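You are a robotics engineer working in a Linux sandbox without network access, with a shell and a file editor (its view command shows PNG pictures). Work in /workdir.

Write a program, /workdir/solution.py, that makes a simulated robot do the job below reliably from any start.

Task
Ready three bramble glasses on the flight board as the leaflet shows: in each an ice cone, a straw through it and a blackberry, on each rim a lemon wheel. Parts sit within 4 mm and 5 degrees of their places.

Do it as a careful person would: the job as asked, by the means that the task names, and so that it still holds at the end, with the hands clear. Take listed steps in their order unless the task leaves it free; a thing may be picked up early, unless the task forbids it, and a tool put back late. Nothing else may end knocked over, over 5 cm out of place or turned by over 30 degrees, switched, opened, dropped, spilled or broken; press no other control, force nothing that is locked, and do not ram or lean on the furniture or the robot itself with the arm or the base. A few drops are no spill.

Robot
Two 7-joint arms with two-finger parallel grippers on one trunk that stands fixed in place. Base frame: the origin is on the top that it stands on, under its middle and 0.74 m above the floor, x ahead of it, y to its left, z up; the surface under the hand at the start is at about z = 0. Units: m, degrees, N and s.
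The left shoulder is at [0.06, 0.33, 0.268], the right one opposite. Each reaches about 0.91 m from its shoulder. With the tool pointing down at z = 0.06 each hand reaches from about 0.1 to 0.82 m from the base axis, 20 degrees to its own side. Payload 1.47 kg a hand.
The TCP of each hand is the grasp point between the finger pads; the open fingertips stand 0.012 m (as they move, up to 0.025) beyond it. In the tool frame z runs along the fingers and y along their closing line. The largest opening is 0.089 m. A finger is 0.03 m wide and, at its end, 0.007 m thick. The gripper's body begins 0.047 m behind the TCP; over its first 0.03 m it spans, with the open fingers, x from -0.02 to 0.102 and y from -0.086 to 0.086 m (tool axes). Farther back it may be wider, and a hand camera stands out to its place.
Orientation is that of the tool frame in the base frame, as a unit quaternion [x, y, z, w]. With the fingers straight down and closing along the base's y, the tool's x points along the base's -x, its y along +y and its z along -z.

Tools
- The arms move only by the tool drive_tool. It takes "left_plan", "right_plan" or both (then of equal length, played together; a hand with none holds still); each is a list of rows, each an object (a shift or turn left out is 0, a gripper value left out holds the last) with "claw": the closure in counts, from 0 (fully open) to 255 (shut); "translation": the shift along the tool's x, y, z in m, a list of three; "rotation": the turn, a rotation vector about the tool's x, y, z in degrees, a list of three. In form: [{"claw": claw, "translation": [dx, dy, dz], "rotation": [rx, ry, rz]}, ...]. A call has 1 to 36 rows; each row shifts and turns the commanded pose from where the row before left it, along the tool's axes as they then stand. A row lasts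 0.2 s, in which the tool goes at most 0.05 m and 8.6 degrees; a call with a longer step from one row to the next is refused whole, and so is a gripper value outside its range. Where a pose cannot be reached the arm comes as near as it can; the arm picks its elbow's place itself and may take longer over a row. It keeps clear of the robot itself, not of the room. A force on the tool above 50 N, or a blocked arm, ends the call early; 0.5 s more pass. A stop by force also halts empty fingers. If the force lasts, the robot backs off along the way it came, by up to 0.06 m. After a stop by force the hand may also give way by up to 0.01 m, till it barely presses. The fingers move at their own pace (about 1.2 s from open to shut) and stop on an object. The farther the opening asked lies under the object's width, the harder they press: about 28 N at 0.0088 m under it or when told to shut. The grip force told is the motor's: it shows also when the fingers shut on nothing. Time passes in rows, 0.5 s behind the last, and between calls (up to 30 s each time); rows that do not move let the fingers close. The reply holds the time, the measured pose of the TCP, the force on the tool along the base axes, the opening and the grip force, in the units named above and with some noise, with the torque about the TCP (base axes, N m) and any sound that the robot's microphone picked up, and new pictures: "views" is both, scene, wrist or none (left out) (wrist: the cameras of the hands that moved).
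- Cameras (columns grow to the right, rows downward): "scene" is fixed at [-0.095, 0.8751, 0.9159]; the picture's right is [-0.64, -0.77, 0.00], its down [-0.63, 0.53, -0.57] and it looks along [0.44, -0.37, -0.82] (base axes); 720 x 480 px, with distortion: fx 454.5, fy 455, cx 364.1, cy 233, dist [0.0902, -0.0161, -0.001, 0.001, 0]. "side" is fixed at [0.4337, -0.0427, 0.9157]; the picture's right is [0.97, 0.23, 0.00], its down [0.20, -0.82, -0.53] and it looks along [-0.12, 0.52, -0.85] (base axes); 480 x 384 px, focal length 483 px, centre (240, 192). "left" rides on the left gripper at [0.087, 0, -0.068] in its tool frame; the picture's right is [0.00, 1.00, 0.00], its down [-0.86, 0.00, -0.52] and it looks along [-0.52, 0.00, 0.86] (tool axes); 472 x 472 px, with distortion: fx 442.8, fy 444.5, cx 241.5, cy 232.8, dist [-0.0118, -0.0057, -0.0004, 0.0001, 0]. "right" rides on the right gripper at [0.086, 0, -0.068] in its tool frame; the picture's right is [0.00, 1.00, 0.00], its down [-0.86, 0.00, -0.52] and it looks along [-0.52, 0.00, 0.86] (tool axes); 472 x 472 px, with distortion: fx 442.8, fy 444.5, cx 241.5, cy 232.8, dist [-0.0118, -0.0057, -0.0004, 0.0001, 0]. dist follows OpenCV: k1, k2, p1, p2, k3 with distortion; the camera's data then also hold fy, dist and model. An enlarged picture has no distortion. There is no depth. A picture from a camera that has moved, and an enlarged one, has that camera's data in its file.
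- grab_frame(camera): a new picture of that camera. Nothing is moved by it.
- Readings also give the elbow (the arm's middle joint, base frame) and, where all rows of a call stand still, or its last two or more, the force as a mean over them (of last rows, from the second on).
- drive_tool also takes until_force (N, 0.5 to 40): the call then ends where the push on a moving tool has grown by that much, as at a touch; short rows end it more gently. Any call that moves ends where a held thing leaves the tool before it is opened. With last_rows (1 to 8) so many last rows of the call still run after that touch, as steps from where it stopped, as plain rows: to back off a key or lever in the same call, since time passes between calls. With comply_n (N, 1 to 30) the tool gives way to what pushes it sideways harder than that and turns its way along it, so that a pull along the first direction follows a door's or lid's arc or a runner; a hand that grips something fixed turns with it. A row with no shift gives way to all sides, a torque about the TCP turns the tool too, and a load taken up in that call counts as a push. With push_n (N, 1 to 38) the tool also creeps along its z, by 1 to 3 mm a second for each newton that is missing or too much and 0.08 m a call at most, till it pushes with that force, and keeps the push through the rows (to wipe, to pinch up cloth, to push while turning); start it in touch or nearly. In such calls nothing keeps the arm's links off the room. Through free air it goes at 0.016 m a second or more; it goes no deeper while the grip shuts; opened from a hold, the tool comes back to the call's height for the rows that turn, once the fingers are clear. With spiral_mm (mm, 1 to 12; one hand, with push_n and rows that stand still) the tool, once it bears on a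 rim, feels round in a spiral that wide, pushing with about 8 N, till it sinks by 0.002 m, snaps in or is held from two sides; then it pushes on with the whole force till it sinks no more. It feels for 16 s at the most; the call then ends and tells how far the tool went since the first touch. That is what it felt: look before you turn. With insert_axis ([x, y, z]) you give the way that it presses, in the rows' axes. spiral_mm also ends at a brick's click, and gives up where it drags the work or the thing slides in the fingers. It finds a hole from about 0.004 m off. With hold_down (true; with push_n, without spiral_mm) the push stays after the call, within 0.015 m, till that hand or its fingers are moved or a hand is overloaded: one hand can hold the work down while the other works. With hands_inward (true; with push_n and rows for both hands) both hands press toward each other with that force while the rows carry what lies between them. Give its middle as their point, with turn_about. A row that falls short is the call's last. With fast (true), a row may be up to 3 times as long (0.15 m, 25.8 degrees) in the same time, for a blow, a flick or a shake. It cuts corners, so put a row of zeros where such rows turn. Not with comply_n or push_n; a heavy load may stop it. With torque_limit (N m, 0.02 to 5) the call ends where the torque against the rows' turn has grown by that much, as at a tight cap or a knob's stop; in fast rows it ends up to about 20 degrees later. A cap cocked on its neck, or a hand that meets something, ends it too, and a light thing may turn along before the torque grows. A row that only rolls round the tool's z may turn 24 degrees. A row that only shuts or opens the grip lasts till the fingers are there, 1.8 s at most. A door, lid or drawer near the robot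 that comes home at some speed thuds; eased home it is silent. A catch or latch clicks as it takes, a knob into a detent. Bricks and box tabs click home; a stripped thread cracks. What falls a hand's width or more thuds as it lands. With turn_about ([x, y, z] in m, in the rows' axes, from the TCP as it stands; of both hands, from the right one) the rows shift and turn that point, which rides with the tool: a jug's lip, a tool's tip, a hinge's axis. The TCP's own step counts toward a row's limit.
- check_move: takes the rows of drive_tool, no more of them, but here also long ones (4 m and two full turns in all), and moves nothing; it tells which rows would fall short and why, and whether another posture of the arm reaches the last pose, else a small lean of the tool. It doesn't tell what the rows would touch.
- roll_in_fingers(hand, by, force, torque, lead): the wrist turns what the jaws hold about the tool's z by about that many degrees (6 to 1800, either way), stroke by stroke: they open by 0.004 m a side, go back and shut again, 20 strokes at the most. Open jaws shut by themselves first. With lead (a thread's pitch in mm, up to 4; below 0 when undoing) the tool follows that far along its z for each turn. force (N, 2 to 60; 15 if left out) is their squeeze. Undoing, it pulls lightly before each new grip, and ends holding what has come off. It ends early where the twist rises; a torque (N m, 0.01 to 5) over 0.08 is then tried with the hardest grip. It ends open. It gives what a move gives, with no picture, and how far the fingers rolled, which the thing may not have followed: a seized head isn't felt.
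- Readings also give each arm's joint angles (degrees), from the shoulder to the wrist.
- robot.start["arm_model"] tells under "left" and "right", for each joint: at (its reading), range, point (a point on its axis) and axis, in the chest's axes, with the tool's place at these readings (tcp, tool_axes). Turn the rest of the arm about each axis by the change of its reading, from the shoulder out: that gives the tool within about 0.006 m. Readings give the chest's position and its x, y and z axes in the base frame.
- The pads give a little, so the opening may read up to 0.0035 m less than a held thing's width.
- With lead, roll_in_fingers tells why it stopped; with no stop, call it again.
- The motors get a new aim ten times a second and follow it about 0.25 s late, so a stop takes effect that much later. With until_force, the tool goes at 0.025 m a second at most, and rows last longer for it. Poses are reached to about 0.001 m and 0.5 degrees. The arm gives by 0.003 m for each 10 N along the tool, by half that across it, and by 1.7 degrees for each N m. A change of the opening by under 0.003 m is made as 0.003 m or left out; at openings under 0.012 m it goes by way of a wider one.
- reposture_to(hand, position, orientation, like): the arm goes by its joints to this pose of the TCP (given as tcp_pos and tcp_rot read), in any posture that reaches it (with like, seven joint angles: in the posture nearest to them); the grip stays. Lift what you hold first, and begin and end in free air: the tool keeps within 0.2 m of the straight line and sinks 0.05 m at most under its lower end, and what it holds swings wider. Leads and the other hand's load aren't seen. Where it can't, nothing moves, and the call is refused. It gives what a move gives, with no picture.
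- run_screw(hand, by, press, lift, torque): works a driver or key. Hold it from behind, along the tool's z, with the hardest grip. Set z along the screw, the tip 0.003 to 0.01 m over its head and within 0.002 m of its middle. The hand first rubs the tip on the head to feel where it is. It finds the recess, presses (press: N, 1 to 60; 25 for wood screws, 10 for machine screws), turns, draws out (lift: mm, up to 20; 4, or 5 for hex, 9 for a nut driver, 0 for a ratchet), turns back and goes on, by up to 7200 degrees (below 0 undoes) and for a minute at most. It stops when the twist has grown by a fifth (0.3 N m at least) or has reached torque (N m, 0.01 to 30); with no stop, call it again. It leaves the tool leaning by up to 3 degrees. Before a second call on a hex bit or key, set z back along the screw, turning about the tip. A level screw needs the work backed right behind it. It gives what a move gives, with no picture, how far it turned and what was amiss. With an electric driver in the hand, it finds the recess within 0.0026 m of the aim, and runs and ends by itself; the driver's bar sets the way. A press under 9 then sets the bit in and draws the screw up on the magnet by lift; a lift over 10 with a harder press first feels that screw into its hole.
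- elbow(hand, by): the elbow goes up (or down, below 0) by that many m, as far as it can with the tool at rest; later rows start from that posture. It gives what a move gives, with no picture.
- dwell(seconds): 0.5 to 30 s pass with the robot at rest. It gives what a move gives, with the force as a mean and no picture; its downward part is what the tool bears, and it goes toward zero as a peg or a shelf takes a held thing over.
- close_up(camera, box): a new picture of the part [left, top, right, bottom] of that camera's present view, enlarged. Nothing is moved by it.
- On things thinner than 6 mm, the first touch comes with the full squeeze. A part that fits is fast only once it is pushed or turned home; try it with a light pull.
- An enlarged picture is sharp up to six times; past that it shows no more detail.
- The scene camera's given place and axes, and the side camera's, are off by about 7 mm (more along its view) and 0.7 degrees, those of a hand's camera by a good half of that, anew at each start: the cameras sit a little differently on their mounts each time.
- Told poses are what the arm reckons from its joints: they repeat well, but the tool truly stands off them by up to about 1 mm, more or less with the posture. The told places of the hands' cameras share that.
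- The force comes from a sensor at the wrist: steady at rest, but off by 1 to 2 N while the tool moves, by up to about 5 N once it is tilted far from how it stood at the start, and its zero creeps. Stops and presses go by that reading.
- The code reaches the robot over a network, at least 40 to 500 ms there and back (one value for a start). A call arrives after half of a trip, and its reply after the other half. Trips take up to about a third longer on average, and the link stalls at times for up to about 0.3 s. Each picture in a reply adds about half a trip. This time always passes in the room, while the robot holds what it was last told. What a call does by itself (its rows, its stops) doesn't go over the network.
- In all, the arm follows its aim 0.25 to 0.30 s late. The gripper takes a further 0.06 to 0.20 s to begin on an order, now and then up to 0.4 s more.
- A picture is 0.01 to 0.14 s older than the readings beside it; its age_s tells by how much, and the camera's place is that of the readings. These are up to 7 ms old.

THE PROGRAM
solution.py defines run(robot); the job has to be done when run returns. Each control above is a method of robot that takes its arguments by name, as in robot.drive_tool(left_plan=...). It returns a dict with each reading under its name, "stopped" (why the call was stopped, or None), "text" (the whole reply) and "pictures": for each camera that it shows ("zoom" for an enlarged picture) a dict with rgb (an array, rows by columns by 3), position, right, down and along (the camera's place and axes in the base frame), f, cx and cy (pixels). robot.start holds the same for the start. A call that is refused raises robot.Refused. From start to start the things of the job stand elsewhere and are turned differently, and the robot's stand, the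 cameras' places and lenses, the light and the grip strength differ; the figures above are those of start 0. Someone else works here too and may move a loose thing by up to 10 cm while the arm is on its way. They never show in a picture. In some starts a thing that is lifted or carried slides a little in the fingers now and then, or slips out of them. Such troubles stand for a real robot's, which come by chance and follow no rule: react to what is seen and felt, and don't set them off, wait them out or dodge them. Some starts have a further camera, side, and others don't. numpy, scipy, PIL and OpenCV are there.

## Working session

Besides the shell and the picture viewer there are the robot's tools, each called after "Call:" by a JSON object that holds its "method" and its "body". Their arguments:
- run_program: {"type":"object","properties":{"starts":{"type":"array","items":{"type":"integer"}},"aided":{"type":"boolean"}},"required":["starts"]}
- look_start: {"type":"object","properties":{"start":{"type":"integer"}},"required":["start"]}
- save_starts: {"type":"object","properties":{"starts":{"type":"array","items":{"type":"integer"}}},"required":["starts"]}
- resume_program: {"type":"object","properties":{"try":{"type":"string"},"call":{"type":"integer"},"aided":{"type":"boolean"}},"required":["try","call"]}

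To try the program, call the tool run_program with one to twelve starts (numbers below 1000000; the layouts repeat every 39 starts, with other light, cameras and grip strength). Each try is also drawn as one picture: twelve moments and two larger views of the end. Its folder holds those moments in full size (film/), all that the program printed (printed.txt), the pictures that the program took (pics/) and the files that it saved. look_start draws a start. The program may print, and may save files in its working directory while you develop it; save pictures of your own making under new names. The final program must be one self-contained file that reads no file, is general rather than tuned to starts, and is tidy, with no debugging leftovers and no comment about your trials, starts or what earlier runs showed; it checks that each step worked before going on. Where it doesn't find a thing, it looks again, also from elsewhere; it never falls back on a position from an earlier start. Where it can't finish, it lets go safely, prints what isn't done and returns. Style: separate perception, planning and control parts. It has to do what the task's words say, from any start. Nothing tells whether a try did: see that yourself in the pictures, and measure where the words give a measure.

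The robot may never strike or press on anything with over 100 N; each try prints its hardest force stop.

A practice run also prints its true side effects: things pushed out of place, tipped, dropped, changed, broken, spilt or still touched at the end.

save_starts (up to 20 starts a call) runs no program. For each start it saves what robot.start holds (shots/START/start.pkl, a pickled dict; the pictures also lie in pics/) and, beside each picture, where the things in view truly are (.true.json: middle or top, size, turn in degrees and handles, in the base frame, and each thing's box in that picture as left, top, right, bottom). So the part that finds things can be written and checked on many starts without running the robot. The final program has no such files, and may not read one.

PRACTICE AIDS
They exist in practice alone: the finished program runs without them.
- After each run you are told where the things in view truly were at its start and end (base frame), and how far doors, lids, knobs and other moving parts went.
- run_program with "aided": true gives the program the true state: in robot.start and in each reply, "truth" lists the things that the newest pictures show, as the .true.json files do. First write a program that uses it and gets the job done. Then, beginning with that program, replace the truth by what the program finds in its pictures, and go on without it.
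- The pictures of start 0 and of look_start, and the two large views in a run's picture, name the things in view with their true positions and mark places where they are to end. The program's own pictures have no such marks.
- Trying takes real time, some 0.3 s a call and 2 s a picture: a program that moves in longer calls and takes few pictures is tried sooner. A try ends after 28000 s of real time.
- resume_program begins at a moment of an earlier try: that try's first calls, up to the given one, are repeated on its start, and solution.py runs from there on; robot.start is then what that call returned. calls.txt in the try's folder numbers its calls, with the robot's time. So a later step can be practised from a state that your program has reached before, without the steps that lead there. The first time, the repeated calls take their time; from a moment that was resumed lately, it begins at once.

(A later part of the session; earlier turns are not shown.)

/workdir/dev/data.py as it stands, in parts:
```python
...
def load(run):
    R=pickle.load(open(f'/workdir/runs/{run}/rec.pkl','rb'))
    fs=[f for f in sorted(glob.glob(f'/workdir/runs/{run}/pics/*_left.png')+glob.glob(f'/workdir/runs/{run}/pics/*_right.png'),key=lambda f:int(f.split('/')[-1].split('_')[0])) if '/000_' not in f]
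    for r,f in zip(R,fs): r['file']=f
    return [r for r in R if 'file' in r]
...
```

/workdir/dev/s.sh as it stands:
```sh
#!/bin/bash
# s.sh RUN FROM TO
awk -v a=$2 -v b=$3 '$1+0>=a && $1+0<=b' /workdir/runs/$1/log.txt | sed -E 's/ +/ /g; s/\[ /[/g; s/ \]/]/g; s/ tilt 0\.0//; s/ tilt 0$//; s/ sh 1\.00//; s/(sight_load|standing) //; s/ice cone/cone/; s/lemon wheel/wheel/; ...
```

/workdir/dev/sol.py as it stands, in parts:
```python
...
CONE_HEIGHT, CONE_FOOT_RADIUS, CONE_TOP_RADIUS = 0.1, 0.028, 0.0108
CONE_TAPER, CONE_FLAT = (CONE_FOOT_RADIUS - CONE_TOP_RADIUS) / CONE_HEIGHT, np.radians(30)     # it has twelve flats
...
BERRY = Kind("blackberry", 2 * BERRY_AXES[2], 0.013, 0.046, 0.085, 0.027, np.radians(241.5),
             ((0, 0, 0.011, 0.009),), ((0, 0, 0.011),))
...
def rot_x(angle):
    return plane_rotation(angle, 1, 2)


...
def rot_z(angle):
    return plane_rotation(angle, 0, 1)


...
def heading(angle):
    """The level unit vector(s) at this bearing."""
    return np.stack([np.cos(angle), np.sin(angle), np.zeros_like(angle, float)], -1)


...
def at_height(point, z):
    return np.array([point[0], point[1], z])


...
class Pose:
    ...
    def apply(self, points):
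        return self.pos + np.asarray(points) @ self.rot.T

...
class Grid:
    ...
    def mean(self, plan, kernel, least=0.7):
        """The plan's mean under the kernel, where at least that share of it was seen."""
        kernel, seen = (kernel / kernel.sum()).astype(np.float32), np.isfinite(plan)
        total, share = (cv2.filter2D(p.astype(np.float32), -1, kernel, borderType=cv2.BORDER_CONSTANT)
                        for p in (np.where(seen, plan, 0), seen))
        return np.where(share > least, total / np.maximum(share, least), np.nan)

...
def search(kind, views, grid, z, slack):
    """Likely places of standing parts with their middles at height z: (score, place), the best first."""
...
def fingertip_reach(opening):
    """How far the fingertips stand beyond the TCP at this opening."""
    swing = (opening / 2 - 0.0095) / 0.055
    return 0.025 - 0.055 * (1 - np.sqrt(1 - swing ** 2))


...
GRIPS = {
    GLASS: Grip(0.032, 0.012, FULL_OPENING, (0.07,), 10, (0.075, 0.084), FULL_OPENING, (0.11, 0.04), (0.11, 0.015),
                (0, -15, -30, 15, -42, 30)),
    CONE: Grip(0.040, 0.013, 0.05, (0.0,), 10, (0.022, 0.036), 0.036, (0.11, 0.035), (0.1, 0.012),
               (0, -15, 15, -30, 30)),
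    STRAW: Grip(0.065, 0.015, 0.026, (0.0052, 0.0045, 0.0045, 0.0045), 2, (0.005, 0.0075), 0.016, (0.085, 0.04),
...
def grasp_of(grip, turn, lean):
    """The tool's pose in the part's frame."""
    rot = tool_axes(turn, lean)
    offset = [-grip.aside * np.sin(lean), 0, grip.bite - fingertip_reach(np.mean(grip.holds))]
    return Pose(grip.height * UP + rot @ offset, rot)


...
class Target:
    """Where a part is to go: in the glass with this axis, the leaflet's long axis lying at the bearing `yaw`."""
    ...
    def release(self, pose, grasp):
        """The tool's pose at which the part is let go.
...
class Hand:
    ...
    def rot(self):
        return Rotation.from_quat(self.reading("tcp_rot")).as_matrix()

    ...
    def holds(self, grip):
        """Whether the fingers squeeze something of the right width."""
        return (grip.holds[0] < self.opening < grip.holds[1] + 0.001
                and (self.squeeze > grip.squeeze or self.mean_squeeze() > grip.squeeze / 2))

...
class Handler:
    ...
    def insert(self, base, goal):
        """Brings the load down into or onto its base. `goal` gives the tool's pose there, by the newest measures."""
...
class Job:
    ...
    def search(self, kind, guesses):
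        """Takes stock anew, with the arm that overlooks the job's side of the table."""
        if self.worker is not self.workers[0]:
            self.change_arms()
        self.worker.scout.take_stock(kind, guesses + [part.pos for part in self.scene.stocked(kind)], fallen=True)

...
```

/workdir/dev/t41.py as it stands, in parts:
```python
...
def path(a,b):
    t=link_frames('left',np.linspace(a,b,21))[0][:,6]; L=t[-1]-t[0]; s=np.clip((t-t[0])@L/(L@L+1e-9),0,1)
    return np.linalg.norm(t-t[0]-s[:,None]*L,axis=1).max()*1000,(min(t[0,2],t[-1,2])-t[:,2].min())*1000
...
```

```bash
cd /workdir && dev/s.sh 066_start16 905 1272 150 | grep -v OFFP | head -120
```

```text
 949 closed 22.3 mm 1.1 N lean -30 t=1331
 950 v160 take gripped berry q 0.54 sh 0.80 moved [0.3 -0.1 -0.] ERR [-0.8 -0.6 -0.] tilt 0 yaw -1
 952 v161 held berry q 0.65 sh 0.86 moved [-0. 0. 0.] tilt 0.1 ERR [-0.9 -0.5 0.1] tilt 0 yaw -1
 956 v162 held berry q 0.62 sh 0.84 moved [0. 0. 0.1] tilt 29.7 ERR [-0.3 -0.7 0.4] tilt 30 yaw -2
 956 v162 insert glass q 0.70 sh 0.47 moved [0.4 -0.6 0.] ERR [0.5 -0.1 0.]
 960 v163 held berry q 0.64 sh 0.79 moved [0.1 0.1 -0.] tilt 30.1 ERR [0.6 -0.8 0.2] tilt 30 yaw -2
 960 v163 insert glass q 0.63 sh 0.14 UNC moved [0.3 -0.1 0.] ERR [0.8 -0.2 0.]
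 964 feel False [0. 0.1 0.4] [0. 0.5 0.2] lean -0
 971 fine 0.08 [-0.1 0.2 -0.6]
 979 v165 inspect freely glass q 0.66 sh 0.84 moved [0. 0.1 -0.3] ERR [0.5 0. -0.3]
 979 v165 inspect freely cone q 0.55 sh 0.58 moved [2. -0.8 -0.7] ERR [0.7 -0. -0.4]
 979 v165 inspect freely berry q 0.68 sh 0.74 moved [0.1 -0.3 1.1] tilt 30.0 ERR [0.2 -0.4 0.1] tilt 19 yaw -3
 979 MISFIT cone [-0.8 -0.1 -0.1] 0 berry [0.1 -0.5 1.4] 30 
 979 == berry 0 t=1369
 979 eff left 3.4
 979 eff right 2.9
 983 travel cost 3.4 approach
 987 v166 approach berry q 0.68 moved [0.1 0.8 0.] ERR [-0.1 -0.1 0.] tilt 0 yaw -0
 991 v167 approach berry q 0.03 UNC moved [-1.9 0.7 0.] ERR [1. -37.4 0.] tilt 0 yaw 1
 991 SETBACK in take Missing a berry was not found
 991 SETBACK in bring Missing a berry was not found
 997 v169 find_loose berry q 0.73 moved [-0. 0. 0.] ERR [-0.5 -0.4 0.] tilt 0 yaw -3
 997 v169 find_loose berry q 0.69 moved [-0. -0. 0.] ERR [-0.5 -0.4 0.] tilt 0 yaw -2
 997 stock berry [[460.0, -7.0, 13.0], [452.0, 77.0, 13.0]]
 997 TRUE berry ['[285 251 86] 19', '[455 39 13] 0', '[461 -7 13] 0', '[452 77 13] 0']
 997 eff left 3.1
 997 eff right 2.7
1000 travel cost 3.1 approach
1004 v170 approach berry q 0.70 moved [0.2 0.8 0.] ERR [-0.2 0.4 0.] tilt 0 yaw -0
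1008 v171 approach berry q 0.59 moved [-0.6 -0.3 0.] ERR [-0.9 0.1 0.] tilt 0 yaw -5
1012 feel False [-0.6 -0. -0.4] [0.4 0.3 0.7] lean 0
1048 closed 22.3 mm 1.1 N lean 0 t=1469
1049 v172 take gripped berry q 0.58 sh 0.80 moved [-0.2 0.4 0.] ERR [-0.1 0.6 0.] tilt 0 yaw -2
1051 v173 held berry q 0.69 sh 0.78 moved [0. 0. 0.2] tilt 0.1 ERR [-0.2 0.4 0.] tilt 0 yaw -2
1055 v174 held berry q 0.73 sh 0.79 moved [0. 0. -0.5] tilt 15.1 ERR [-1. 0.6 -0.6] tilt 15 yaw -1
1055 v174 insert glass q 0.53 sh 0.93 moved [-0. -0.2 0.] ERR [-0.4 -0.4 0.]
1059 v175 held berry q 0.73 sh 0.30 moved [-0.1 -0.2 0.5] tilt 15.0 ERR [-1.1 -0. 0.4] tilt 15 yaw -2
1059 v175 insert glass q 0.47 sh 0.66 moved [0.2 0.3 0.] ERR [-0.2 -0.1 0.]
1063 feel False [0. 0.4 -0.1] [1.8 -0.8 -0.2] lean -15
1083 fine -0.00 [-0.7 0.5 -0.3]
1091 v177 inspect freely glass q 0.65 sh 0.85 moved [0. -0.1 0.5] ERR [-0.2 -0.2 0.5]
1091 v177 inspect freely cone q 0.56 sh 0.61 moved [0.5 0.1 0.3] ERR [-0.4 -0.1 0.4]
1091 v177 inspect freely berry q 0.72 sh 0.86 moved [0.2 -0.2 7.5] tilt 15.0 ERR [-0.5 -0.3 0.5] tilt 18 yaw -1
1091 MISFIT cone [-2.3 0.1 -0.] 0 berry [0.1 -0.1 7.] 15 
1091 SHIFT [1.2 -0.1 0.] skews [-0.1 -0.1 -0.5 -0.2]
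1099 v178 shift_cone cone q 0.46 sh 0.60 moved [0.1 0.5 0.] ERR [-0.3 0.4 -0.]
1100 feel False [-0.6 0.5 -0.1] [0.7 0.2 0.3] lean -15
1104 fine 0.11 [-0.1 0.3 0.]
1105 closed 22.9 mm 18.8 N lean -15
1106 v179 learn_skew gripped cone q 0.41 sh 0.89 moved [1. -0.2 -0.] ERR [-0.3 0.2 -0.1]
1114 v181 inspect freely glass q 0.66 sh 0.85 moved [-0.1 -0.3 0.6] ERR [-0.3 -0.4 0.6]
1114 v181 inspect freely cone q 0.56 sh 0.59 moved [0.9 -1.1 0.6] ERR [-0.5 -0.7 0.6]
1114 v181 inspect freely berry q 0.69 sh 0.74 moved [0.1 -0.2 -4.6] tilt 15.0 ERR [-0.3 -0.4 0.4] tilt 18 yaw -4
1114 MISFIT cone [-1.1 -0.3 -0.1] 0 berry [0.4 -0. 1.8] 15 
1114 == berry -1 t=1556
1114 eff left 2.7
1114 eff right 2.9
1122 v182 approach berry q 0.70 moved [0.1 0.5 0.] ERR [-0.4 0.1 0.] tilt 0 yaw -0
1126 v183 approach berry q 0.63 moved [0. -0. 0.] ERR [-0.4 0. 0.] tilt 0 yaw -4
1130 feel False [0.1 0.1 -0.2] [0.5 0.3 0.5] lean 0
1242 closed 22.0 mm 1.1 N lean -0 t=1765
1243 v184 take gripped berry q 0.59 sh 0.74 moved [0.2 0.4 0.] ERR [-0.2 0.4 0.] tilt 0 yaw -4
1245 v185 held berry q 0.81 sh 0.74 moved [-0. -0. -0.1] ERR [-0.5 0. 0.2] tilt 0 yaw -4
1249 v186 held berry q 0.78 sh 0.74 moved [0.1 0.2 0.1] tilt 15.0 ERR [-0.2 0.3 0.4] tilt 15 yaw -4
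1249 v186 insert glass q 0.58 sh 0.93 moved [0.5 -0.1 0.] ERR [-0.8 0.1 0.]
1253 v187 held berry q 0.80 sh 0.34 moved [0.1 0.1 0.3] tilt 15.0 ERR [-0.2 0.9 0.4] tilt 15 yaw -4
1253 v187 insert glass q 0.49 sh 0.66 moved [-0.1 0.1 0.] ERR [-0.9 0.2 0.]
1257 feel False [-0.2 -0.1 -0.3] [2.2 -0.6 0.1] lean -15
1264 fine -0.06 [-0.3 0.3 0.4]
1272 v189 inspect freely glass q 0.65 sh 0.83 moved [-0.1 -0.4 0.8] ERR [-1. -0.3 0.8]
1272 v189 inspect freely cone q 0.56 sh 0.59 moved [2. -1.3 0.6] ERR [-0.4 -0. 0.7]
1272 v189 inspect freely berry q 0.65 sh 0.78 moved [-1.2 -2.9 -2.3] tilt 15.0 ERR [-0.5 -0.7 0.7] tilt 30 yaw -7
1272 MISFIT cone [0.6 0.2 -0.1] 0 berry [-1. -2.4 -3.1] 15 
1272 == review t=1804
```

```bash
cd /workdir && cat > dev/t44.py <<'P'
import re,glob,sys,pickle,numpy as np
for r in sorted(sum([glob.glob('/workdir/runs/%s*'%a) for a in sys.argv[1:]],[])):
    try: L=[re.sub(r'\s+',' ',l[5:].strip()).replace('[ ','[').replace(' ]',']') for l in open(r+'/log.txt')]; e=pickle.load(open(r+'/end.pkl','rb'))
    except Exception: continue
    b=e['board'][1]+e['direction']+np.radians(241.5); u=np.array([np.cos(b),np.sin(b)]); t=np.array([-u[1],u[0]])
    vec=lambda s:np.array([float(x) for x in s.split()])
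    cur=None;out='';pre={}
    for l in L:
        if l.startswith('=='):
            if out: print(out)
            cur=l.split()[1:3]; out=''; first=True
        if cur and cur[0]=='straw' and l.startswith('MISFIT'):
            m=re.search(r'ice cone \[([^\]]*)\]',l); pre[cur[1]]=vec(m.group(1))[:2]
        if cur and cur[0]=='blackberry':
            if l.startswith('feel'): feel=l
            m=re.search(r'sight_load held blackberry.*tilt (\d+) yaw',l)
            if m: roll=m.group(1)
            m=re.match(r'MISFIT ice cone \[([^\]]*)\] \S+ blackberry \[([^\]]*)\]',l)
            if m:
                c,be=vec(m.group(1)),vec(m.group(2))
                if first: out='%s %2s pre %4.1f %4.1f lean %3s roll %2s F %4.1f'%(r[-11:].replace('start','').replace('/',''),cur[1],pre.get(cur[1],np.zeros(2))@u,pre.get(cur[1],np.zeros(2))@t,feel.split()[-1],roll,np.linalg.norm(vec(re.findall(r'\[([^\]]*)\]',feel)[1])))
                out+=' | c %4.1f %4.1f b t%4.1f z%4.1f'%(c[:2]@u,c[:2]@t,be[:2]@t,be[2]); first=False
    if out: print(out)
P
python3 dev/t44.py 061 066; grep -n "CONE_LEAD" parts/*.py; sed -n 1,113p parts/26_scene.py
```

```text
061_43 -1 pre  0.4  0.2 lean  30 roll 62 F  1.1 | c  2.8 -0.1 b t 0.1 z 0.0 | c  2.1 -0.6 b t 0.7 z 8.2 | c  0.8 -1.4 b t 0.8 z 2.2 | c  0.3 -1.6 b t 1.0 z-0.5
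061_43  0 pre -0.3  0.8 lean   0 roll 15 F  1.1 | c  1.6  0.8 b t-0.0 z 5.1 | c  0.8  0.3 b t 0.0 z 1.2
061_61  1 pre -0.1  0.7 lean  45 roll 15 F  0.7 | c  1.0 -0.0 b t 0.5 z 2.7 | c  0.8 -0.1 b t 0.5 z 1.8
061_61  0 pre -0.4  1.1 lean -15 roll 16 F  0.5 | c  1.3  1.0 b t-0.1 z 4.9 | c  1.1  0.9 b t 0.1 z 4.2 | c  0.0  0.4 b t-0.0 z-0.3
061_61 -1 pre -0.4 -0.4 lean -30 roll 18 F  0.4 | c  1.5 -0.1 b t 0.3 z 0.0
061_73 -1 pre  0.4 -0.2 lean  15 roll 30 F  0.7 | c  1.7  0.0 b t-0.5 z10.1 | c  0.4 -0.9 b t-1.4 z 0.3
061_73  0 pre -0.2 -1.0 lean  45 roll 15 F  1.3 | c  2.2 -0.9 b t 0.1 z 9.2 | c  1.1 -1.1 b t 0.1 z 3.7 | c  0.6 -2.5 b t 0.1 z 0.6
061_73  1 pre -0.1 -0.4 lean  15 roll 15 F  1.3 | c  1.5 -0.5 b t 2.5 z 6.7 | c  0.5 -1.0 b t 2.7 z 2.3 | c -0.1 -1.3 b t 3.2 z-0.8
061_74  1 pre -0.4  0.1 lean  45 roll 15 F  0.9 | c  1.5  0.4 b t 0.1 z 7.3 | c  0.5 -0.2 b t-0.1 z 1.1
061_74  0 pre  0.0 -0.1 lean  45 roll 15 F  0.9 | c  1.5  0.0 b t 1.0 z 7.1 | c  0.6 -0.3 b t 1.1 z 3.2 | c -0.2 -0.8 b t 1.1 z-0.7
061_74 -1 pre -0.2  0.2 lean   0 roll 30 F  0.8 | c  1.6  0.1 b t 0.3 z 8.4 | c  0.6 -0.4 b t 0.2 z 3.6 | c  0.2 -0.6 b t 0.1 z 2.4 | c -0.1 -0.7 b t 0.2 z 0.5
066_16  1 pre -0.2 -0.3 lean  -0 roll 30 F  0.5 | c  0.6  0.5 b t 0.4 z 1.4
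066_16  0 pre  0.1  0.6 lean -15 roll 15 F  2.0 | c  2.0  1.2 b t 0.0 z 7.0 | c  0.7  0.9 b t-0.2 z 1.8
066_16 -1 pre -0.4 -1.0 lean -15 roll 15 F  2.3 | c -0.4 -0.5 b t 2.6 z-3.1
066_18  0 pre -0.2  0.0 lean  15 roll 15 F  1.2 | c  0.7  0.6 b t-0.6 z-1.3
066_18  1 pre  0.3  0.6 lean -15 roll 15 F  1.0 | c  1.7  1.1 b t-0.8 z 6.2 | c  0.8  0.7 b t-0.7 z 1.7
066_18 -1 pre -0.1 -0.2 lean  15 roll 15 F  0.9 | c  1.0  0.8 b t-0.5 z 1.6
066_19  0 pre -0.3  0.4 lean  15 roll 15 F  0.8 | c  1.4  0.8 b t-0.2 z 3.2 | c  1.2  0.6 b t-0.4 z 2.1 | c  0.7  0.3 b t-0.8 z-0.8
066_19 -1 pre -0.3 -0.3 lean  15 roll 15 F  1.1 | c  1.9  0.5 b t 0.1 z 5.9 | c  0.7  0.0 b t 0.2 z 0.6
066_19  1 pre -0.2 -0.1 lean -15 roll 15 F  0.7 | c  0.5  0.5 b t 1.8 z-0.9
066_20  1 pre  0.4  0.1 lean  45 roll 15 F  1.7 | c  1.7  0.4 b t 0.5 z 7.7 | c  0.3 -0.2 b t 0.2 z 1.2
066_20  0 pre  0.3 -0.2 lean   0 roll 30 F  0.7 | c  2.1  0.3 b t 0.3 z 8.3 | c  0.7 -0.4 b t 0.2 z 1.8
066_20 -1 pre  0.2 -0.6 lean  15 roll 30 F  0.7 | c  1.8  0.0 b t 0.8 z 5.7 | c  1.1 -0.3 b t 0.8 z 2.9 | c  0.4 -0.7 b t 0.7 z-0.2
066_21  1 pre  0.1  0.2 lean -15 roll 15 F  0.9 | c  1.9  0.7 b t-0.2 z 5.4 | c  1.4  0.5 b t-0.4 z 2.8 | c  0.4 -0.3 b t-0.8 z-1.8
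066_21  0 pre  0.4  0.3 lean -15 roll 15 F  0.9 | c  2.5  0.9 b t 0.5 z10.7 | c  0.6  0.5 b t 0.4 z 0.7
066_21 -1 pre -0.3  0.2 lean -15 roll 15 F  1.0 | c  2.0  0.6 b t-0.9 z 6.9 | c  1.0  0.3 b t-0.8 z 2.4 | c  0.4 -0.0 b t-0.7 z-0.0
066_23  0 pre  0.3 -0.4 lean  15 roll 15 F  0.6 | c  1.1 -0.0 b t 0.4 z 3.4 | c  0.8 -0.1 b t 0.3 z 1.8
066_23 -1 pre -0.3 -0.8 lean  15 roll 15 F  0.7 | c  1.4  0.0 b t 0.1 z 5.9 | c  0.3 -0.5 b t 0.1 z 0.9
066_23  1 pre  0.2  0.1 lean  15 roll 15 F  0.8 | c  1.6  1.0 b t-0.0 z 4.4 | c  1.3  0.7 b t-0.0 z 2.9 | c  0.5  0.3 b t-0.2 z-0.8
parts/00_head.py:36:CONE_LEAD = 0.00228     # a cone is first set this far toward the berry's side
parts/26_scene.py:61:            axis = axis + CONE_LEAD * heading(self.yaw + BERRY.bearing + CONE_FLAT / 2)
class Station:
    """One seat of the board, with the parts that have been put there."""

    def __init__(self, board, index):
        self.board, self.index, self.parts = board, index, {}

    @property
    def seat(self):
        return self.board.pose.apply([self.index * SEAT_PITCH, 0, 0])

    def awaits(self, kind):
        """Whether a part of this kind is still to be placed or checked, has its support, and supports nothing."""
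        return (not (kind in self.parts and self.parts[kind].checked) and all(k in self.parts for k in RESTS_ON[kind])
                and not any(kind in RESTS_ON[k] for k in self.parts))

    def base(self, kind):
        """The part that receives one of this kind."""
        return self.board if kind is GLASS else self.parts[CONE if kind is STRAW else GLASS]

    def receivers(self, kind):
        """What the fingers may come close to when they work on a part of this kind here."""
        return [self.parts.get(GLASS), self.parts.get(CONE) if kind in (STRAW, BERRY) else None]

    def axis(self, kind):
        """A point on the axis round which a part of this kind is placed."""
        return self.seat if kind is GLASS else self.base(kind).pos


class Scene:
    """What is believed about the room and the job's things."""

    def __init__(self):
        self.room = Room()
        self.board = None
        self.direction = 0.0    # the leaflet's long axis, from the board's; the board looks the same from both ends
        self.stations = []
        self.stock = []         # the parts that are not on the board
        self.empty_places = []  # where a part was believed to be, and was not

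    def set_board(self, board):
        self.board = board
        self.stations = sorted((Station(board, index) for index in (-1, 0, 1)),
                               key=lambda station: level_distance(station.seat, SHOULDER["left"]))

    def move_board(self, pose):
        """The board was found elsewhere; what stands on it has gone along."""
        change = pose @ self.board.pose.inverse()
        for part in self.placed() + [self.board]:
            part.pose = change @ part.pose

    @property
    def yaw(self):
        return self.board.pose.yaw + self.direction

    def target(self, kind, station):
        """Where a part of this kind is wanted now.

        A falling berry wedges the cone aside, and can be let down but not raised: till it is in, the cone leads."""
        axis = station.axis(kind)
        if kind is CONE and BERRY not in station.parts:
            axis = axis + CONE_LEAD * heading(self.yaw + BERRY.bearing + CONE_FLAT / 2)
        return Target(kind, axis, self.yaw)

    def misfit(self, part, station):
        """How far a placed part is from its place, as a shift and as an angle."""
        place = self.target(part.kind, station).poses()[0]
        turn = abs(wrap(part.pose.yaw - place.yaw, np.pi)) if part.kind is WHEEL else 0.0
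        return part.pos - place.pos, max(part.pose.tilt, turn)

    def placed(self, kind=None):
        return [part for station in self.stations for part in station.parts.values() if kind in (None, part.kind)]

    def stocked(self, kind):
        return [part for part in self.stock if part.kind is kind]

    def hiding(self, part):
        """The placed parts that can hide this one. A glass's wall bends the light too much for what is inside it."""
        return [other for other in self.placed()
                if other is not part and (other.kind is not GLASS or part.kind in (BOARD, CONE, BERRY))]

    def forget(self, part):
        """The part is no longer where it was; nor is what rested on it."""
        self.stock = [other for other in self.stock if other is not part]
        for station in self.stations:
            if station.parts.get(part.kind) is part:
                station.parts = {kind: other for kind, other in station.parts.items()
                                 if part.kind not in (kind, *RESTS_ON[kind])}

    def posts(self, without=()):
        parts = self.stock + self.placed() + [self.board]
        return np.vstack([np.zeros((0, 4))] + [part.posts() for part in parts if part and part not in without])

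    def obstacles(self, part, station):
        """The posts to keep clear of in taking the part, and those in putting it in its place at the station."""
        placing = self.posts([part] + station.receivers(part.kind))
        return placing if level_distance(part.pos, station.seat) < RIM_RADIUS + 0.005 else self.posts([part]), placing

    def clearing(self, part):
        """A few roomy places on the bare table where the part could stand, or a straw lie."""
        places, posts, chosen = self.room.clearings(), self.posts([part]), []
        leeway = (np.linalg.norm(places[:, None] - posts[:, :2], axis=2) - posts[:, 2]).min(1)
        reach = np.linalg.norm(places - SHOULDER["left"][:2], axis=1)
        merit = np.minimum(np.minimum(leeway, self.room.wall_y - places[:, 1]), 0.16) - 0.3 * np.abs(reach - 0.42)
        for k in np.argsort(-merit):
            roomy = leeway[k] > 0.04 + part.kind.height / 2
            if roomy and len(chosen) < 6 and all(level_distance(places[k], other) > 0.08 for other in chosen):
                chosen.append(places[k])
        tilts = {WHEEL: WHEEL_ROLLS, STRAW: [np.pi / 2]}.get(part.kind, [0.0])
        height = STRAW_RADIUS if part.kind is STRAW else part.kind.height / 2
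        return Spots(part.kind, [Pose(at_height(place, height), rot_z(yaw) @ rot_y(tilt))
                                 for place, yaw, tilt in product(chosen, np.arange(8) * np.pi / 4, tilts)])
```

```bash
cd /workdir && sed -n '1250,1270p' runs/066_start16/calls.txt | cut -c1-260; cat parts/40_control.py | sed -n 1,215p
```

```text
1250 1774.5 s drive_tool
1251 1775.7 s drive_tool
1252 1776.7 s drive_tool
1253 1777.0 s grab_frame
1254 1778.2 s drive_tool
1255 1779.2 s drive_tool
1256 1780.2 s drive_tool
1257 1782.0 s drive_tool
1258 1783.0 s drive_tool
1259 1784.1 s drive_tool
1260 1785.1 s drive_tool
1261 1786.1 s drive_tool
1262 1787.1 s drive_tool
1263 1788.1 s drive_tool
1264 1789.1 s drive_tool
1265 1790.4 s drive_tool
1266 1792.4 s drive_tool
1267 1793.7 s reposture_to
1268 1797.1 s reposture_to
1269 1797.3 s grab_frame
1270 1798.8 s reposture_to
# ======================================================================================
# Control: one arm with its gripper and camera
# ======================================================================================

class Setback(Exception):
    """A step did not go as planned."""


class NoWay(Setback):
    """The arm cannot get to the work."""

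    def __init__(self):
        super().__init__("the arm finds no way there")


class Refusal(Setback):
    """The robot has refused a call; nothing has moved."""


class Dropped(Setback):
    """The held part has left the fingers."""

    def __init__(self):
        super().__init__("a part has slipped out of the fingers")


class Missing(Setback):
    """A thing is not where it was believed to be."""

    def __init__(self, kind, part=None):
        super().__init__(f"a {kind.name} was not found")
        self.kind, self.part = kind, part


class Rig:
    """The robot and its newest readings."""

    def __init__(self, robot):
        self.robot, self.reply = robot, robot.start

    def call(self, control, **arguments):
        try:
            reply = getattr(self.robot, control)(**arguments)
        except self.robot.Refused as refusal:
            raise Refusal(f"{control} was refused: {refusal}") from None
        self.reply = {**self.reply, **reply}
        if "left the tool" in (reply.get("stopped") or ""):
            raise Dropped
        return reply


class Hand:
    MAX_ROWS, ROW_TIME = 36, 0.2

    def __init__(self, rig, side):
        self.rig, self.side = rig, side
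        self.camera = Camera()

    def reading(self, name):
        return np.array(self.rig.reply[f"{self.side}_{name}"], float)

    @property
    def pos(self):
        return self.reading("tcp_pos")

    @property
    def rot(self):
        return Rotation.from_quat(self.reading("tcp_rot")).as_matrix()

    @property
    def pose(self):
        return Pose(self.pos, self.rot)

    @property
    def posture(self):
        return np.radians(self.reading("joint angles"))

    @property
    def opening(self):
        return float(self.reading("opening"))

    @property
    def squeeze(self):
        return float(self.reading("finger_force"))

    def drive(self, rows, **options):
        """Plays the rows; returns why they were stopped, or None."""
        for first in range(0, len(rows), self.MAX_ROWS):
            plan = {f"{self.side}_plan": rows[first:first + self.MAX_ROWS]}
            stopped = self.rig.call("drive_tool", **plan, **options)["stopped"]
            if stopped:
                return stopped
        return None

    def rows_through(self, poses, speed):
        """Rows along straight lines through the poses, easing in and out of each."""
        rows, pos, rot = [], self.pos, self.rot
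        for goal, goal_rot in poses:
            shift, turn = goal - pos, rotvec_of(rot.T @ goal_rot)
            count = int(np.ceil(max(np.linalg.norm(shift) / (speed * self.ROW_TIME), np.linalg.norm(turn) / 0.13, 1)))
            shares = np.r_[0.5, np.ones(count - 1), 0.5] if count > 1 else np.ones(1)
            for share in shares / shares.sum():
                rows.append({"translation": (share * shift @ rot).tolist(),
                             "rotation": np.degrees(share * turn).tolist()})
                rot = rot @ matrix_of(share * turn)
            pos = goal
        return rows

    def move_through(self, poses, speed=0.15):
        stopped = self.drive(self.rows_through(poses, speed))
        if stopped:
            raise Setback(f"the {self.side} hand was stopped: {stopped}")

    def move(self, pos, rot=None, speed=0.15):
        self.move_through([(pos, self.rot if rot is None else rot)], speed)

    def settle_at(self, pos, rot, speed=0.1):
        """Moves, and trims what is left of the error."""
        for _ in range(3):
            self.move(pos, rot, speed)
            if np.linalg.norm(self.pos - pos) < 0.0003 and np.linalg.norm(rotvec_of(self.rot.T @ rot)) < 0.002:
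                return
        if np.linalg.norm(self.pos - pos) > 0.002:
            raise Setback(f"the {self.side} hand does not reach its aim")

    def settle_finely(self, pos, rot, direction):
        """The joints come to rest only at steps, which are about a millimetre at the tool.

        This tries one such rest after the other, till the error along the direction is small."""
        rng = np.random.default_rng(0)
        for count in range(20):
            error = self.pos - pos
            if abs(error @ direction) < 0.0001 + 0.00001 * count and np.linalg.norm(error) < 0.0009:
                return
            self.move(pos + np.cross(direction, rng.uniform(-0.0005, 0.0005, 3)), rot @ rot_z(rng.uniform(-0.01, 0.01)), 0.02)

    def feel_toward(self, pos, force, speed=0.02):
        """Moves till the push on the tool has grown by `force`; tells whether it has."""
        return bool(self.drive(self.rows_through([(pos, self.rot)], speed), until_force=force))

    def bearing_side(self, depth):
        """Presses the load lightly on what it has touched, about `depth` under the TCP, and lifts it clear again.

        Returns the level direction in which the point of touch lies."""
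        pos, force, moment = self.pos, self.reading("wrist_force"), self.reading("moment")
        self.move(pos - 0.0015 * UP, speed=0.01)
        force, moment = self.reading("wrist_force") - force, self.reading("moment") - moment
        self.move(pos + 0.002 * UP, speed=0.02)
        return unit(np.cross(UP, moment + depth * np.cross(UP, force)) + 1e-9)

    @staticmethod
    def claw(opening):
        return float(255 * (1 - np.clip(opening / FULL_OPENING, 0, 1)))

    def mean_squeeze(self):
        """One reading is too noisy to tell a light grip from a mere touch."""
        readings = [self.squeeze]
        for _ in range(5):
            self.rig.call("dwell", seconds=0.5)
            readings.append(self.squeeze)
        return np.mean(readings)

    def holds(self, grip):
        """Whether the fingers squeeze something of the right width."""
        return (grip.holds[0] < self.opening < grip.holds[1] + 0.001
                and (self.squeeze > grip.squeeze or self.mean_squeeze() > grip.squeeze / 2))

    def set_opening(self, opening):
        self.drive([{"claw": self.claw(opening)}])
        return self.opening

    def close_on(self, asks, enough):
        """Asks for one opening after the other till the squeeze is enough, so that soft parts are not dented."""
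        for count, ask in enumerate(asks):
            if count:
                self.set_opening(max(ask + 0.006, 0.013))   # small changes of the opening are not carried out
            self.set_opening(ask)
            if self.squeeze >= enough:
                return

    def close_gently(self, narrowest, widest, enough):
        """Closes on a soft part whose width lies between these two.

        The jaws come to rest only at steps a millimetre apart, and press hard on a thing that is a whole step wider.
        So each try goes to a step just under the last opening that was too wide; where none lies, the jaws are
        turned round in mid-stroke, which shifts the steps."""
        step, wide, too_wide, squeeze = 0.001, widest + 0.013, widest, 0.0
        for _ in range(60):
            rests = np.array([self.set_opening(wide - less) for less in (0.001, 0.005, 0.009, 0.004)])
            phase = np.angle(np.exp(2j * np.pi * rests / step).mean()) / (2 * np.pi)
            aim = step * (np.floor(too_wide / step - 0.2 - phase) + phase)
            if aim > too_wide - (0.75 - 0.25 * squeeze / enough) * step:
                self.set_opening(aim + 0.35 * step)
                too_wide, squeeze = aim, self.mean_squeeze()
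                if squeeze >= enough or aim < narrowest:
                    return
            self.drive([{"claw": self.claw(wide - 0.01 * (k % 2 == 0)), "translation": [0, 0, 0.0002 * (-1) ** k]}
                        for k in range(6)])

    def reposture(self, posture):
        origins, axes = link_frames(self.side, posture)
        reply = self.rig.call("reposture_to", hand=self.side, position=origins[6].tolist(),
                              orientation=Rotation.from_matrix(axes[6]).as_quat().tolist(),
                              like=np.degrees(posture_to_ask(self.side, posture)).tolist())
        if reply["stopped"]:
            raise Setback(f"the {self.side} arm was stopped: {reply['stopped']}")

    def can_reach(self, poses):
        rows = self.rows_through(poses, 0.2)[:self.MAX_ROWS]
        return "fall short" not in self.rig.call("check_move", **{f"{self.side}_plan": rows})["text"]

    def view(self):
        picture = self.rig.call("grab_frame", camera=self.side)["pictures"][self.side]
        return View(self.camera, picture, self.pose, self.opening)
```

```bash
cd /workdir && cat > solution.py <<'P'
import numpy as np
def show(r,tag):
    print(tag,[ (t['name'][-5:],np.round(np.array(t['centre'])*1000,1).tolist(),t['tilt'],t['yaw']) for t in r['truth'] if abs(t['centre'][1]-0.02)<0.04 and t['centre'][0]<0.33 and t['name'][-5:] in('glass',' cone','berry')])
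def run(robot):
    s=robot.start
    print(s['left_tcp_pos'],s['right_tcp_pos'],s['left_opening'],s['right_opening'])
    side='left' if s['left_opening']<0.03 else 'right'
    show(robot.grab_frame(camera='scene'),'held')
    robot.grab_frame(camera=side)
    robot.drive_tool(**{side+'_plan':[{'claw':255*(1-0.026/0.0888)}]})
    show(robot.grab_frame(camera='scene'),'open')
P
python3 - <<'P'
import pickle,numpy as np
R=pickle.load(open('/workdir/runs/066_start16/rec.pkl','rb'))
for i in (186,187,188,189):
    print(i,R[i]['n'],R[i]['side'],[ (t['name'][-5:],np.round(np.array(t['centre'])*1000,1).tolist(),t['tilt'],t['yaw']) for t in R[i]['truth'] if abs(t['centre'][1]-0.02)<0.04 and t['centre'][0]<0.33 and t['name'][-5:] in('glass',' cone','berry')])
P
```

```text
186 1249 left [('glass', [288.0, 18.0, 59.0], 0, 111.0), (' cone', [286.0, 19.0, 76.0], 0, 71.0), ('berry', [265.0, 33.0, 177.0], 15, 60.0)]
187 1253 left [('glass', [288.0, 18.0, 59.0], 0, 111.0), (' cone', [286.0, 19.0, 76.0], 0, 71.0), ('berry', [266.0, 32.0, 130.0], 15, 60.0)]
188 1269 left [('glass', [288.0, 18.0, 59.0], 0, 111.0), (' cone', [288.0, 18.0, 76.0], 0, 70.0), ('berry', [264.0, 31.0, 82.0], 30, 54.0)]
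189 1272 left [('glass', [288.0, 18.0, 59.0], 0, 111.0), (' cone', [288.0, 18.0, 76.0], 0, 70.0), ('berry', [264.0, 31.0, 82.0], 30, 54.0)]
```

Call:
{"method": "resume_program", "body": {"try": "066_start16", "call": 1264, "aided": true}}

```text
start 16: the program ran to its end; ended at 1792 s after 4 calls; force stops 0; side effects: none; picture: runs/067_start16/film.png
truly, at the start (base frame, m): flight board middle [0.298, 0.126, 0.009], turned 85.0 degrees; serving glass middle [0.14, 0.454, 0.048], turned 129.0 degrees; ice cone middle [0.264, -0.131, 0.054], turned -89.0 degrees; purple straw middle [0.199, -0.235, 0.088], turned -100.0 degrees; garnish blackberry middle [0.45, 0.084, 0.013], turned -3.0 degrees; lemon wheel middle [0.466, 0.279, 0.032], turned -12.0 degrees; serving glass middle [0.466, 0.368, 0.048], turned 87.0 degrees; ice cone middle [0.354, -0.128, 0.054], turned -19.0 degrees; purple straw middle [0.243, -0.243, 0.088], turned -100.0 degrees; garnish blackberry middle [0.455, 0.039, 0.013], turned 6.0 degrees; lemon wheel middle [0.457, 0.235, 0.032], turned -12.0 degrees; serving glass middle [0.384, 0.532, 0.048], turned -168.0 degrees; ice cone middle [0.444, -0.126, 0.054], turned 51.0 degrees; purple straw middle [0.288, -0.251, 0.088], turned -100.0 degrees; garnish blackberry middle [0.461, -0.007, 0.013], turned 15.0 degrees; lemon wheel middle [0.448, 0.191, 0.032], turned -12.0 degrees
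truly, at the end (base frame, m): flight board middle [0.298, 0.126, 0.009], turned 85.0 degrees; serving glass middle [0.297, 0.127, 0.059], turned 22.0 degrees; ice cone middle [0.296, 0.127, 0.076], turned -79.0 degrees; purple straw middle [0.295, 0.128, 0.106], turned -64.0 degrees; garnish blackberry middle [0.285, 0.251, 0.086], turned 56.0 degrees; lemon wheel middle [0.307, -0.016, 0.105], turned -61.0 degrees; serving glass middle [0.307, 0.236, 0.059], turned 68.0 degrees; ice cone middle [0.306, 0.236, 0.076], turned 41.0 degrees; purple straw middle [0.305, 0.236, 0.106], turned -42.0 degrees; garnish blackberry middle [0.275, 0.142, 0.087], turned 56.0 degrees; lemon wheel middle [0.316, 0.093, 0.105], turned -61.0 degrees; serving glass middle [0.288, 0.018, 0.059], turned 111.0 degrees; ice cone middle [0.287, 0.019, 0.076], turned 71.0 degrees; purple straw middle [0.288, 0.02, 0.106], turned -89.0 degrees; garnish blackberry middle [0.265, 0.032, 0.087], turned 55.0 degrees; lemon wheel middle [0.327, 0.202, 0.105], turned -60.0 degrees
[0.2603, 0.036, 0.1375] [0.123, -0.5617, 0.3677] 0.022 0.0887
held [('glass', [288.0, 18.0, 59.0], 0, 111.0), (' cone', [286.0, 19.0, 76.0], 0, 71.0), ('berry', [265.0, 33.0, 118.0], 15, 60.0)]
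open [('glass', [288.0, 18.0, 59.0], 0, 111.0), (' cone', [287.0, 19.0, 76.0], 0, 71.0), ('berry', [265.0, 32.0, 87.0], 19, 55.0)]
```

```bash
cd /workdir && cat > dev/t45.py <<'P'
import re,glob,sys,pickle,numpy as np
rows={}
for r in sorted(sum([glob.glob('/workdir/runs/%s*'%a) for a in sys.argv[1:]],[])):
    try: L=[l for l in open(r+'/log.txt') if 'FINAL' in l]; e=pickle.load(open(r+'/end.pkl','rb'))
    except Exception: continue
    b=e['board'][1]+e['direction']+np.radians(241.5); R=np.array([[np.cos(b),np.sin(b),0],[-np.sin(b),np.cos(b),0],[0,0,1]])
    V={}
    for l in L:
        k=l[11:23].strip(); v=np.array([[float(x) for x in m.split()] for m in re.findall(r'\[([^\]]*)\]',l)])
        if v.shape==(3,3): V[k]=v@R.T
    for k in V: rows.setdefault(k,[]).append(V[k]); rows.setdefault(k+' rel glass',[]).append(V[k]-V['glass'])
np.set_printoptions(precision=1,suppress=True)
for k,v in rows.items():
    v=np.vstack(v); v=v[np.linalg.norm(v,axis=1)<12]; print(k.ljust(22),len(v),'mean',v.mean(0),'sd',v.std(0),'worst',np.sort(np.linalg.norm(v,axis=1))[-3:])
P
python3 dev/t45.py 066
```

```text
glass                  18 mean [0.5 0.  0. ] sd [0.8 0.8 0. ] worst [2. 2. 2.]
glass rel glass        18 mean [0. 0. 0.] sd [0. 0. 0.] worst [0. 0. 0.]
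ice cone               18 mean [1.1 0.2 0. ] sd [0.8 1.  0. ] worst [2.2 2.2 3.2]
ice cone rel glass     18 mean [0.6 0.1 0. ] sd [0.5 0.7 0. ] worst [1.4 1.4 2.2]
straw                  18 mean [1.9 0.4 0. ] sd [1.  1.1 0. ] worst [3.2 3.6 4. ]
straw rel glass        18 mean [1.4 0.4 0. ] sd [0.7 0.7 0. ] worst [2.2 2.2 2.2]
lemon wheel            18 mean [ 1.  -0.2  0. ] sd [1.  0.9 0. ] worst [2.2 2.2 3.2]
lemon wheel rel glass  18 mean [ 0.6 -0.3  0. ] sd [0.7 0.8 0. ] worst [1.4 2.2 2.2]
blackberry             18 mean [0.3 0.3 0.5] sd [1.1 0.8 1.4] worst [2.2 2.2 3.6]
blackberry rel glass   18 mean [-0.2  0.3  0.5] sd [0.6 1.  1.4] worst [2.2 2.4 4.1]
```

```bash
cd /workdir && cat > dev/t46.py <<'P'
import sys; sys.path.insert(0,'/workdir/dev')
from sol import *
grip=GRIPS[BERRY]
for lean in (0,-15,15,-30,30,45,-45):
  for roll in (0,-15,15,-30,30,-45,45,-60,60):
    d=BERRY.bearing; T=Target(BERRY,np.zeros(3),0.0)
    pose=Pose(at_height(np.zeros(3),.085)+.027*heading(d),rot_z(d+np.pi/2)@rot_x(np.radians(roll)))
    g=grasp_of(grip,np.pi/2,np.radians(lean)); tool=T.release(pose,g); L=np.degrees(np.arcsin(tool.rot[:,2]@heading(d)))
    if abs(L)>46: continue
    outline = ([(x, 0) for x in np.linspace(-0.015, 0.015, 31)] + [(x, back) for x in (-0.015, 0.015) for back in np.linspace(0, 0.02, 11)])
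    P=tool.apply([[x, s*y, fingertip_reach(grip.holds[1])-b] for x,b in outline for y in (0.0111,) for s in(-1,1)])
    out=[]
    for lead in (.00228,.0029):
        c=lead*heading(d+CONE_FLAT/2); r=np.linalg.norm((P-c)[:,:2],axis=1); rc=CONE_TOP_RADIUS+(0.126-P[:,2])*CONE_TAPER
        out.append(((r-rc)[P[:,2]<.126].min(initial=.02)*1000).round(1))
    print('pick lean',lean,'roll',roll,'place lean(out) %.0f'%L,'drop %.1f'%((tool.pos-(pose@g).pos)[2]*1000),'finger-cone gap',out) if abs(L)<16 or lean==0 else 0
P
python3 dev/t46.py; grep -n "CONE_SOLID" parts/*.py | head -3
```

```text
pick lean 0 roll 0 place lean(out) 0 drop 27.8 finger-cone gap [np.float64(0.6), np.float64(0.1)]
pick lean 0 roll -15 place lean(out) 15 drop 27.0 finger-cone gap [np.float64(0.8), np.float64(0.3)]
pick lean 0 roll 15 place lean(out) -15 drop 31.5 finger-cone gap [np.float64(1.6), np.float64(1.1)]
pick lean 0 roll -30 place lean(out) 30 drop 36.3 finger-cone gap [np.float64(0.9), np.float64(0.5)]
pick lean 0 roll 30 place lean(out) -30 drop 34.7 finger-cone gap [np.float64(3.2), np.float64(2.7)]
pick lean 0 roll -45 place lean(out) 45 drop 41.7 finger-cone gap [np.float64(0.9), np.float64(0.5)]
pick lean 0 roll 45 place lean(out) -45 drop 37.2 finger-cone gap [np.float64(8.0), np.float64(7.4)]
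pick lean -15 roll 0 place lean(out) -15 drop 36.8 finger-cone gap [np.float64(0.6), np.float64(0.2)]
pick lean -15 roll -15 place lean(out) 0 drop 40.4 finger-cone gap [np.float64(0.6), np.float64(0.2)]
pick lean -15 roll -30 place lean(out) 15 drop 38.9 finger-cone gap [np.float64(0.5), np.float64(-0.0)]
pick lean 15 roll 0 place lean(out) 15 drop 26.7 finger-cone gap [np.float64(3.2), np.float64(2.7)]
pick lean 15 roll 15 place lean(out) -0 drop 27.8 finger-cone gap [np.float64(3.3), np.float64(2.7)]
pick lean 15 roll 30 place lean(out) -15 drop 32.5 finger-cone gap [np.float64(4.1), np.float64(3.6)]
pick lean -30 roll -15 place lean(out) -15 drop 39.5 finger-cone gap [np.float64(0.6), np.float64(0.2)]
pick lean -30 roll -30 place lean(out) -0 drop 45.0 finger-cone gap [np.float64(20.0), np.float64(20.0)]
pick lean -30 roll -45 place lean(out) 15 drop 50.5 finger-cone gap [np.float64(20.0), np.float64(20.0)]
pick lean 30 roll 15 place lean(out) 15 drop 26.5 finger-cone gap [np.float64(5.7), np.float64(5.1)]
pick lean 30 roll 30 place lean(out) 0 drop 27.8 finger-cone gap [np.float64(6.1), np.float64(5.5)]
pick lean 30 roll 45 place lean(out) -15 drop 33.3 finger-cone gap [np.float64(6.8), np.float64(6.2)]
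pick lean 45 roll 30 place lean(out) 15 drop 27.0 finger-cone gap [np.float64(8.2), np.float64(7.7)]
pick lean 45 roll 45 place lean(out) 0 drop 27.8 finger-cone gap [np.float64(8.6), np.float64(8.0)]
pick lean 45 roll 60 place lean(out) -15 drop 34.1 finger-cone gap [np.float64(9.2), np.float64(8.6)]
pick lean -45 roll -30 place lean(out) -15 drop 39.7 finger-cone gap [np.float64(0.7), np.float64(0.3)]
pick lean -45 roll -45 place lean(out) -0 drop 45.0 finger-cone gap [np.float64(20.0), np.float64(20.0)]
pick lean -45 roll -60 place lean(out) 15 drop 51.3 finger-cone gap [np.float64(20.0), np.float64(20.0)]
parts/23_fit.py:15:CONE_SOLID = np.vstack([circle(CONE_FOOT_RADIUS, -CONE_HEIGHT / 2), circle(CONE_TOP_RADIUS, CONE_HEIGHT / 2)])
parts/23_fit.py:20:SOLIDS = {GLASS: GLASS_SOLID, CONE: CONE_SOLID, STRAW: STRAW_SOLID, WHEEL: WHEEL_SOLID, BERRY: BERRY_SOLID}
parts/23_fit.py:80:        return [silhouette_trace(view, pose, CONE_SOLID, (("grey", 1, 0), ("grey", 0, 0), ("pale", 1, 0)))]
```

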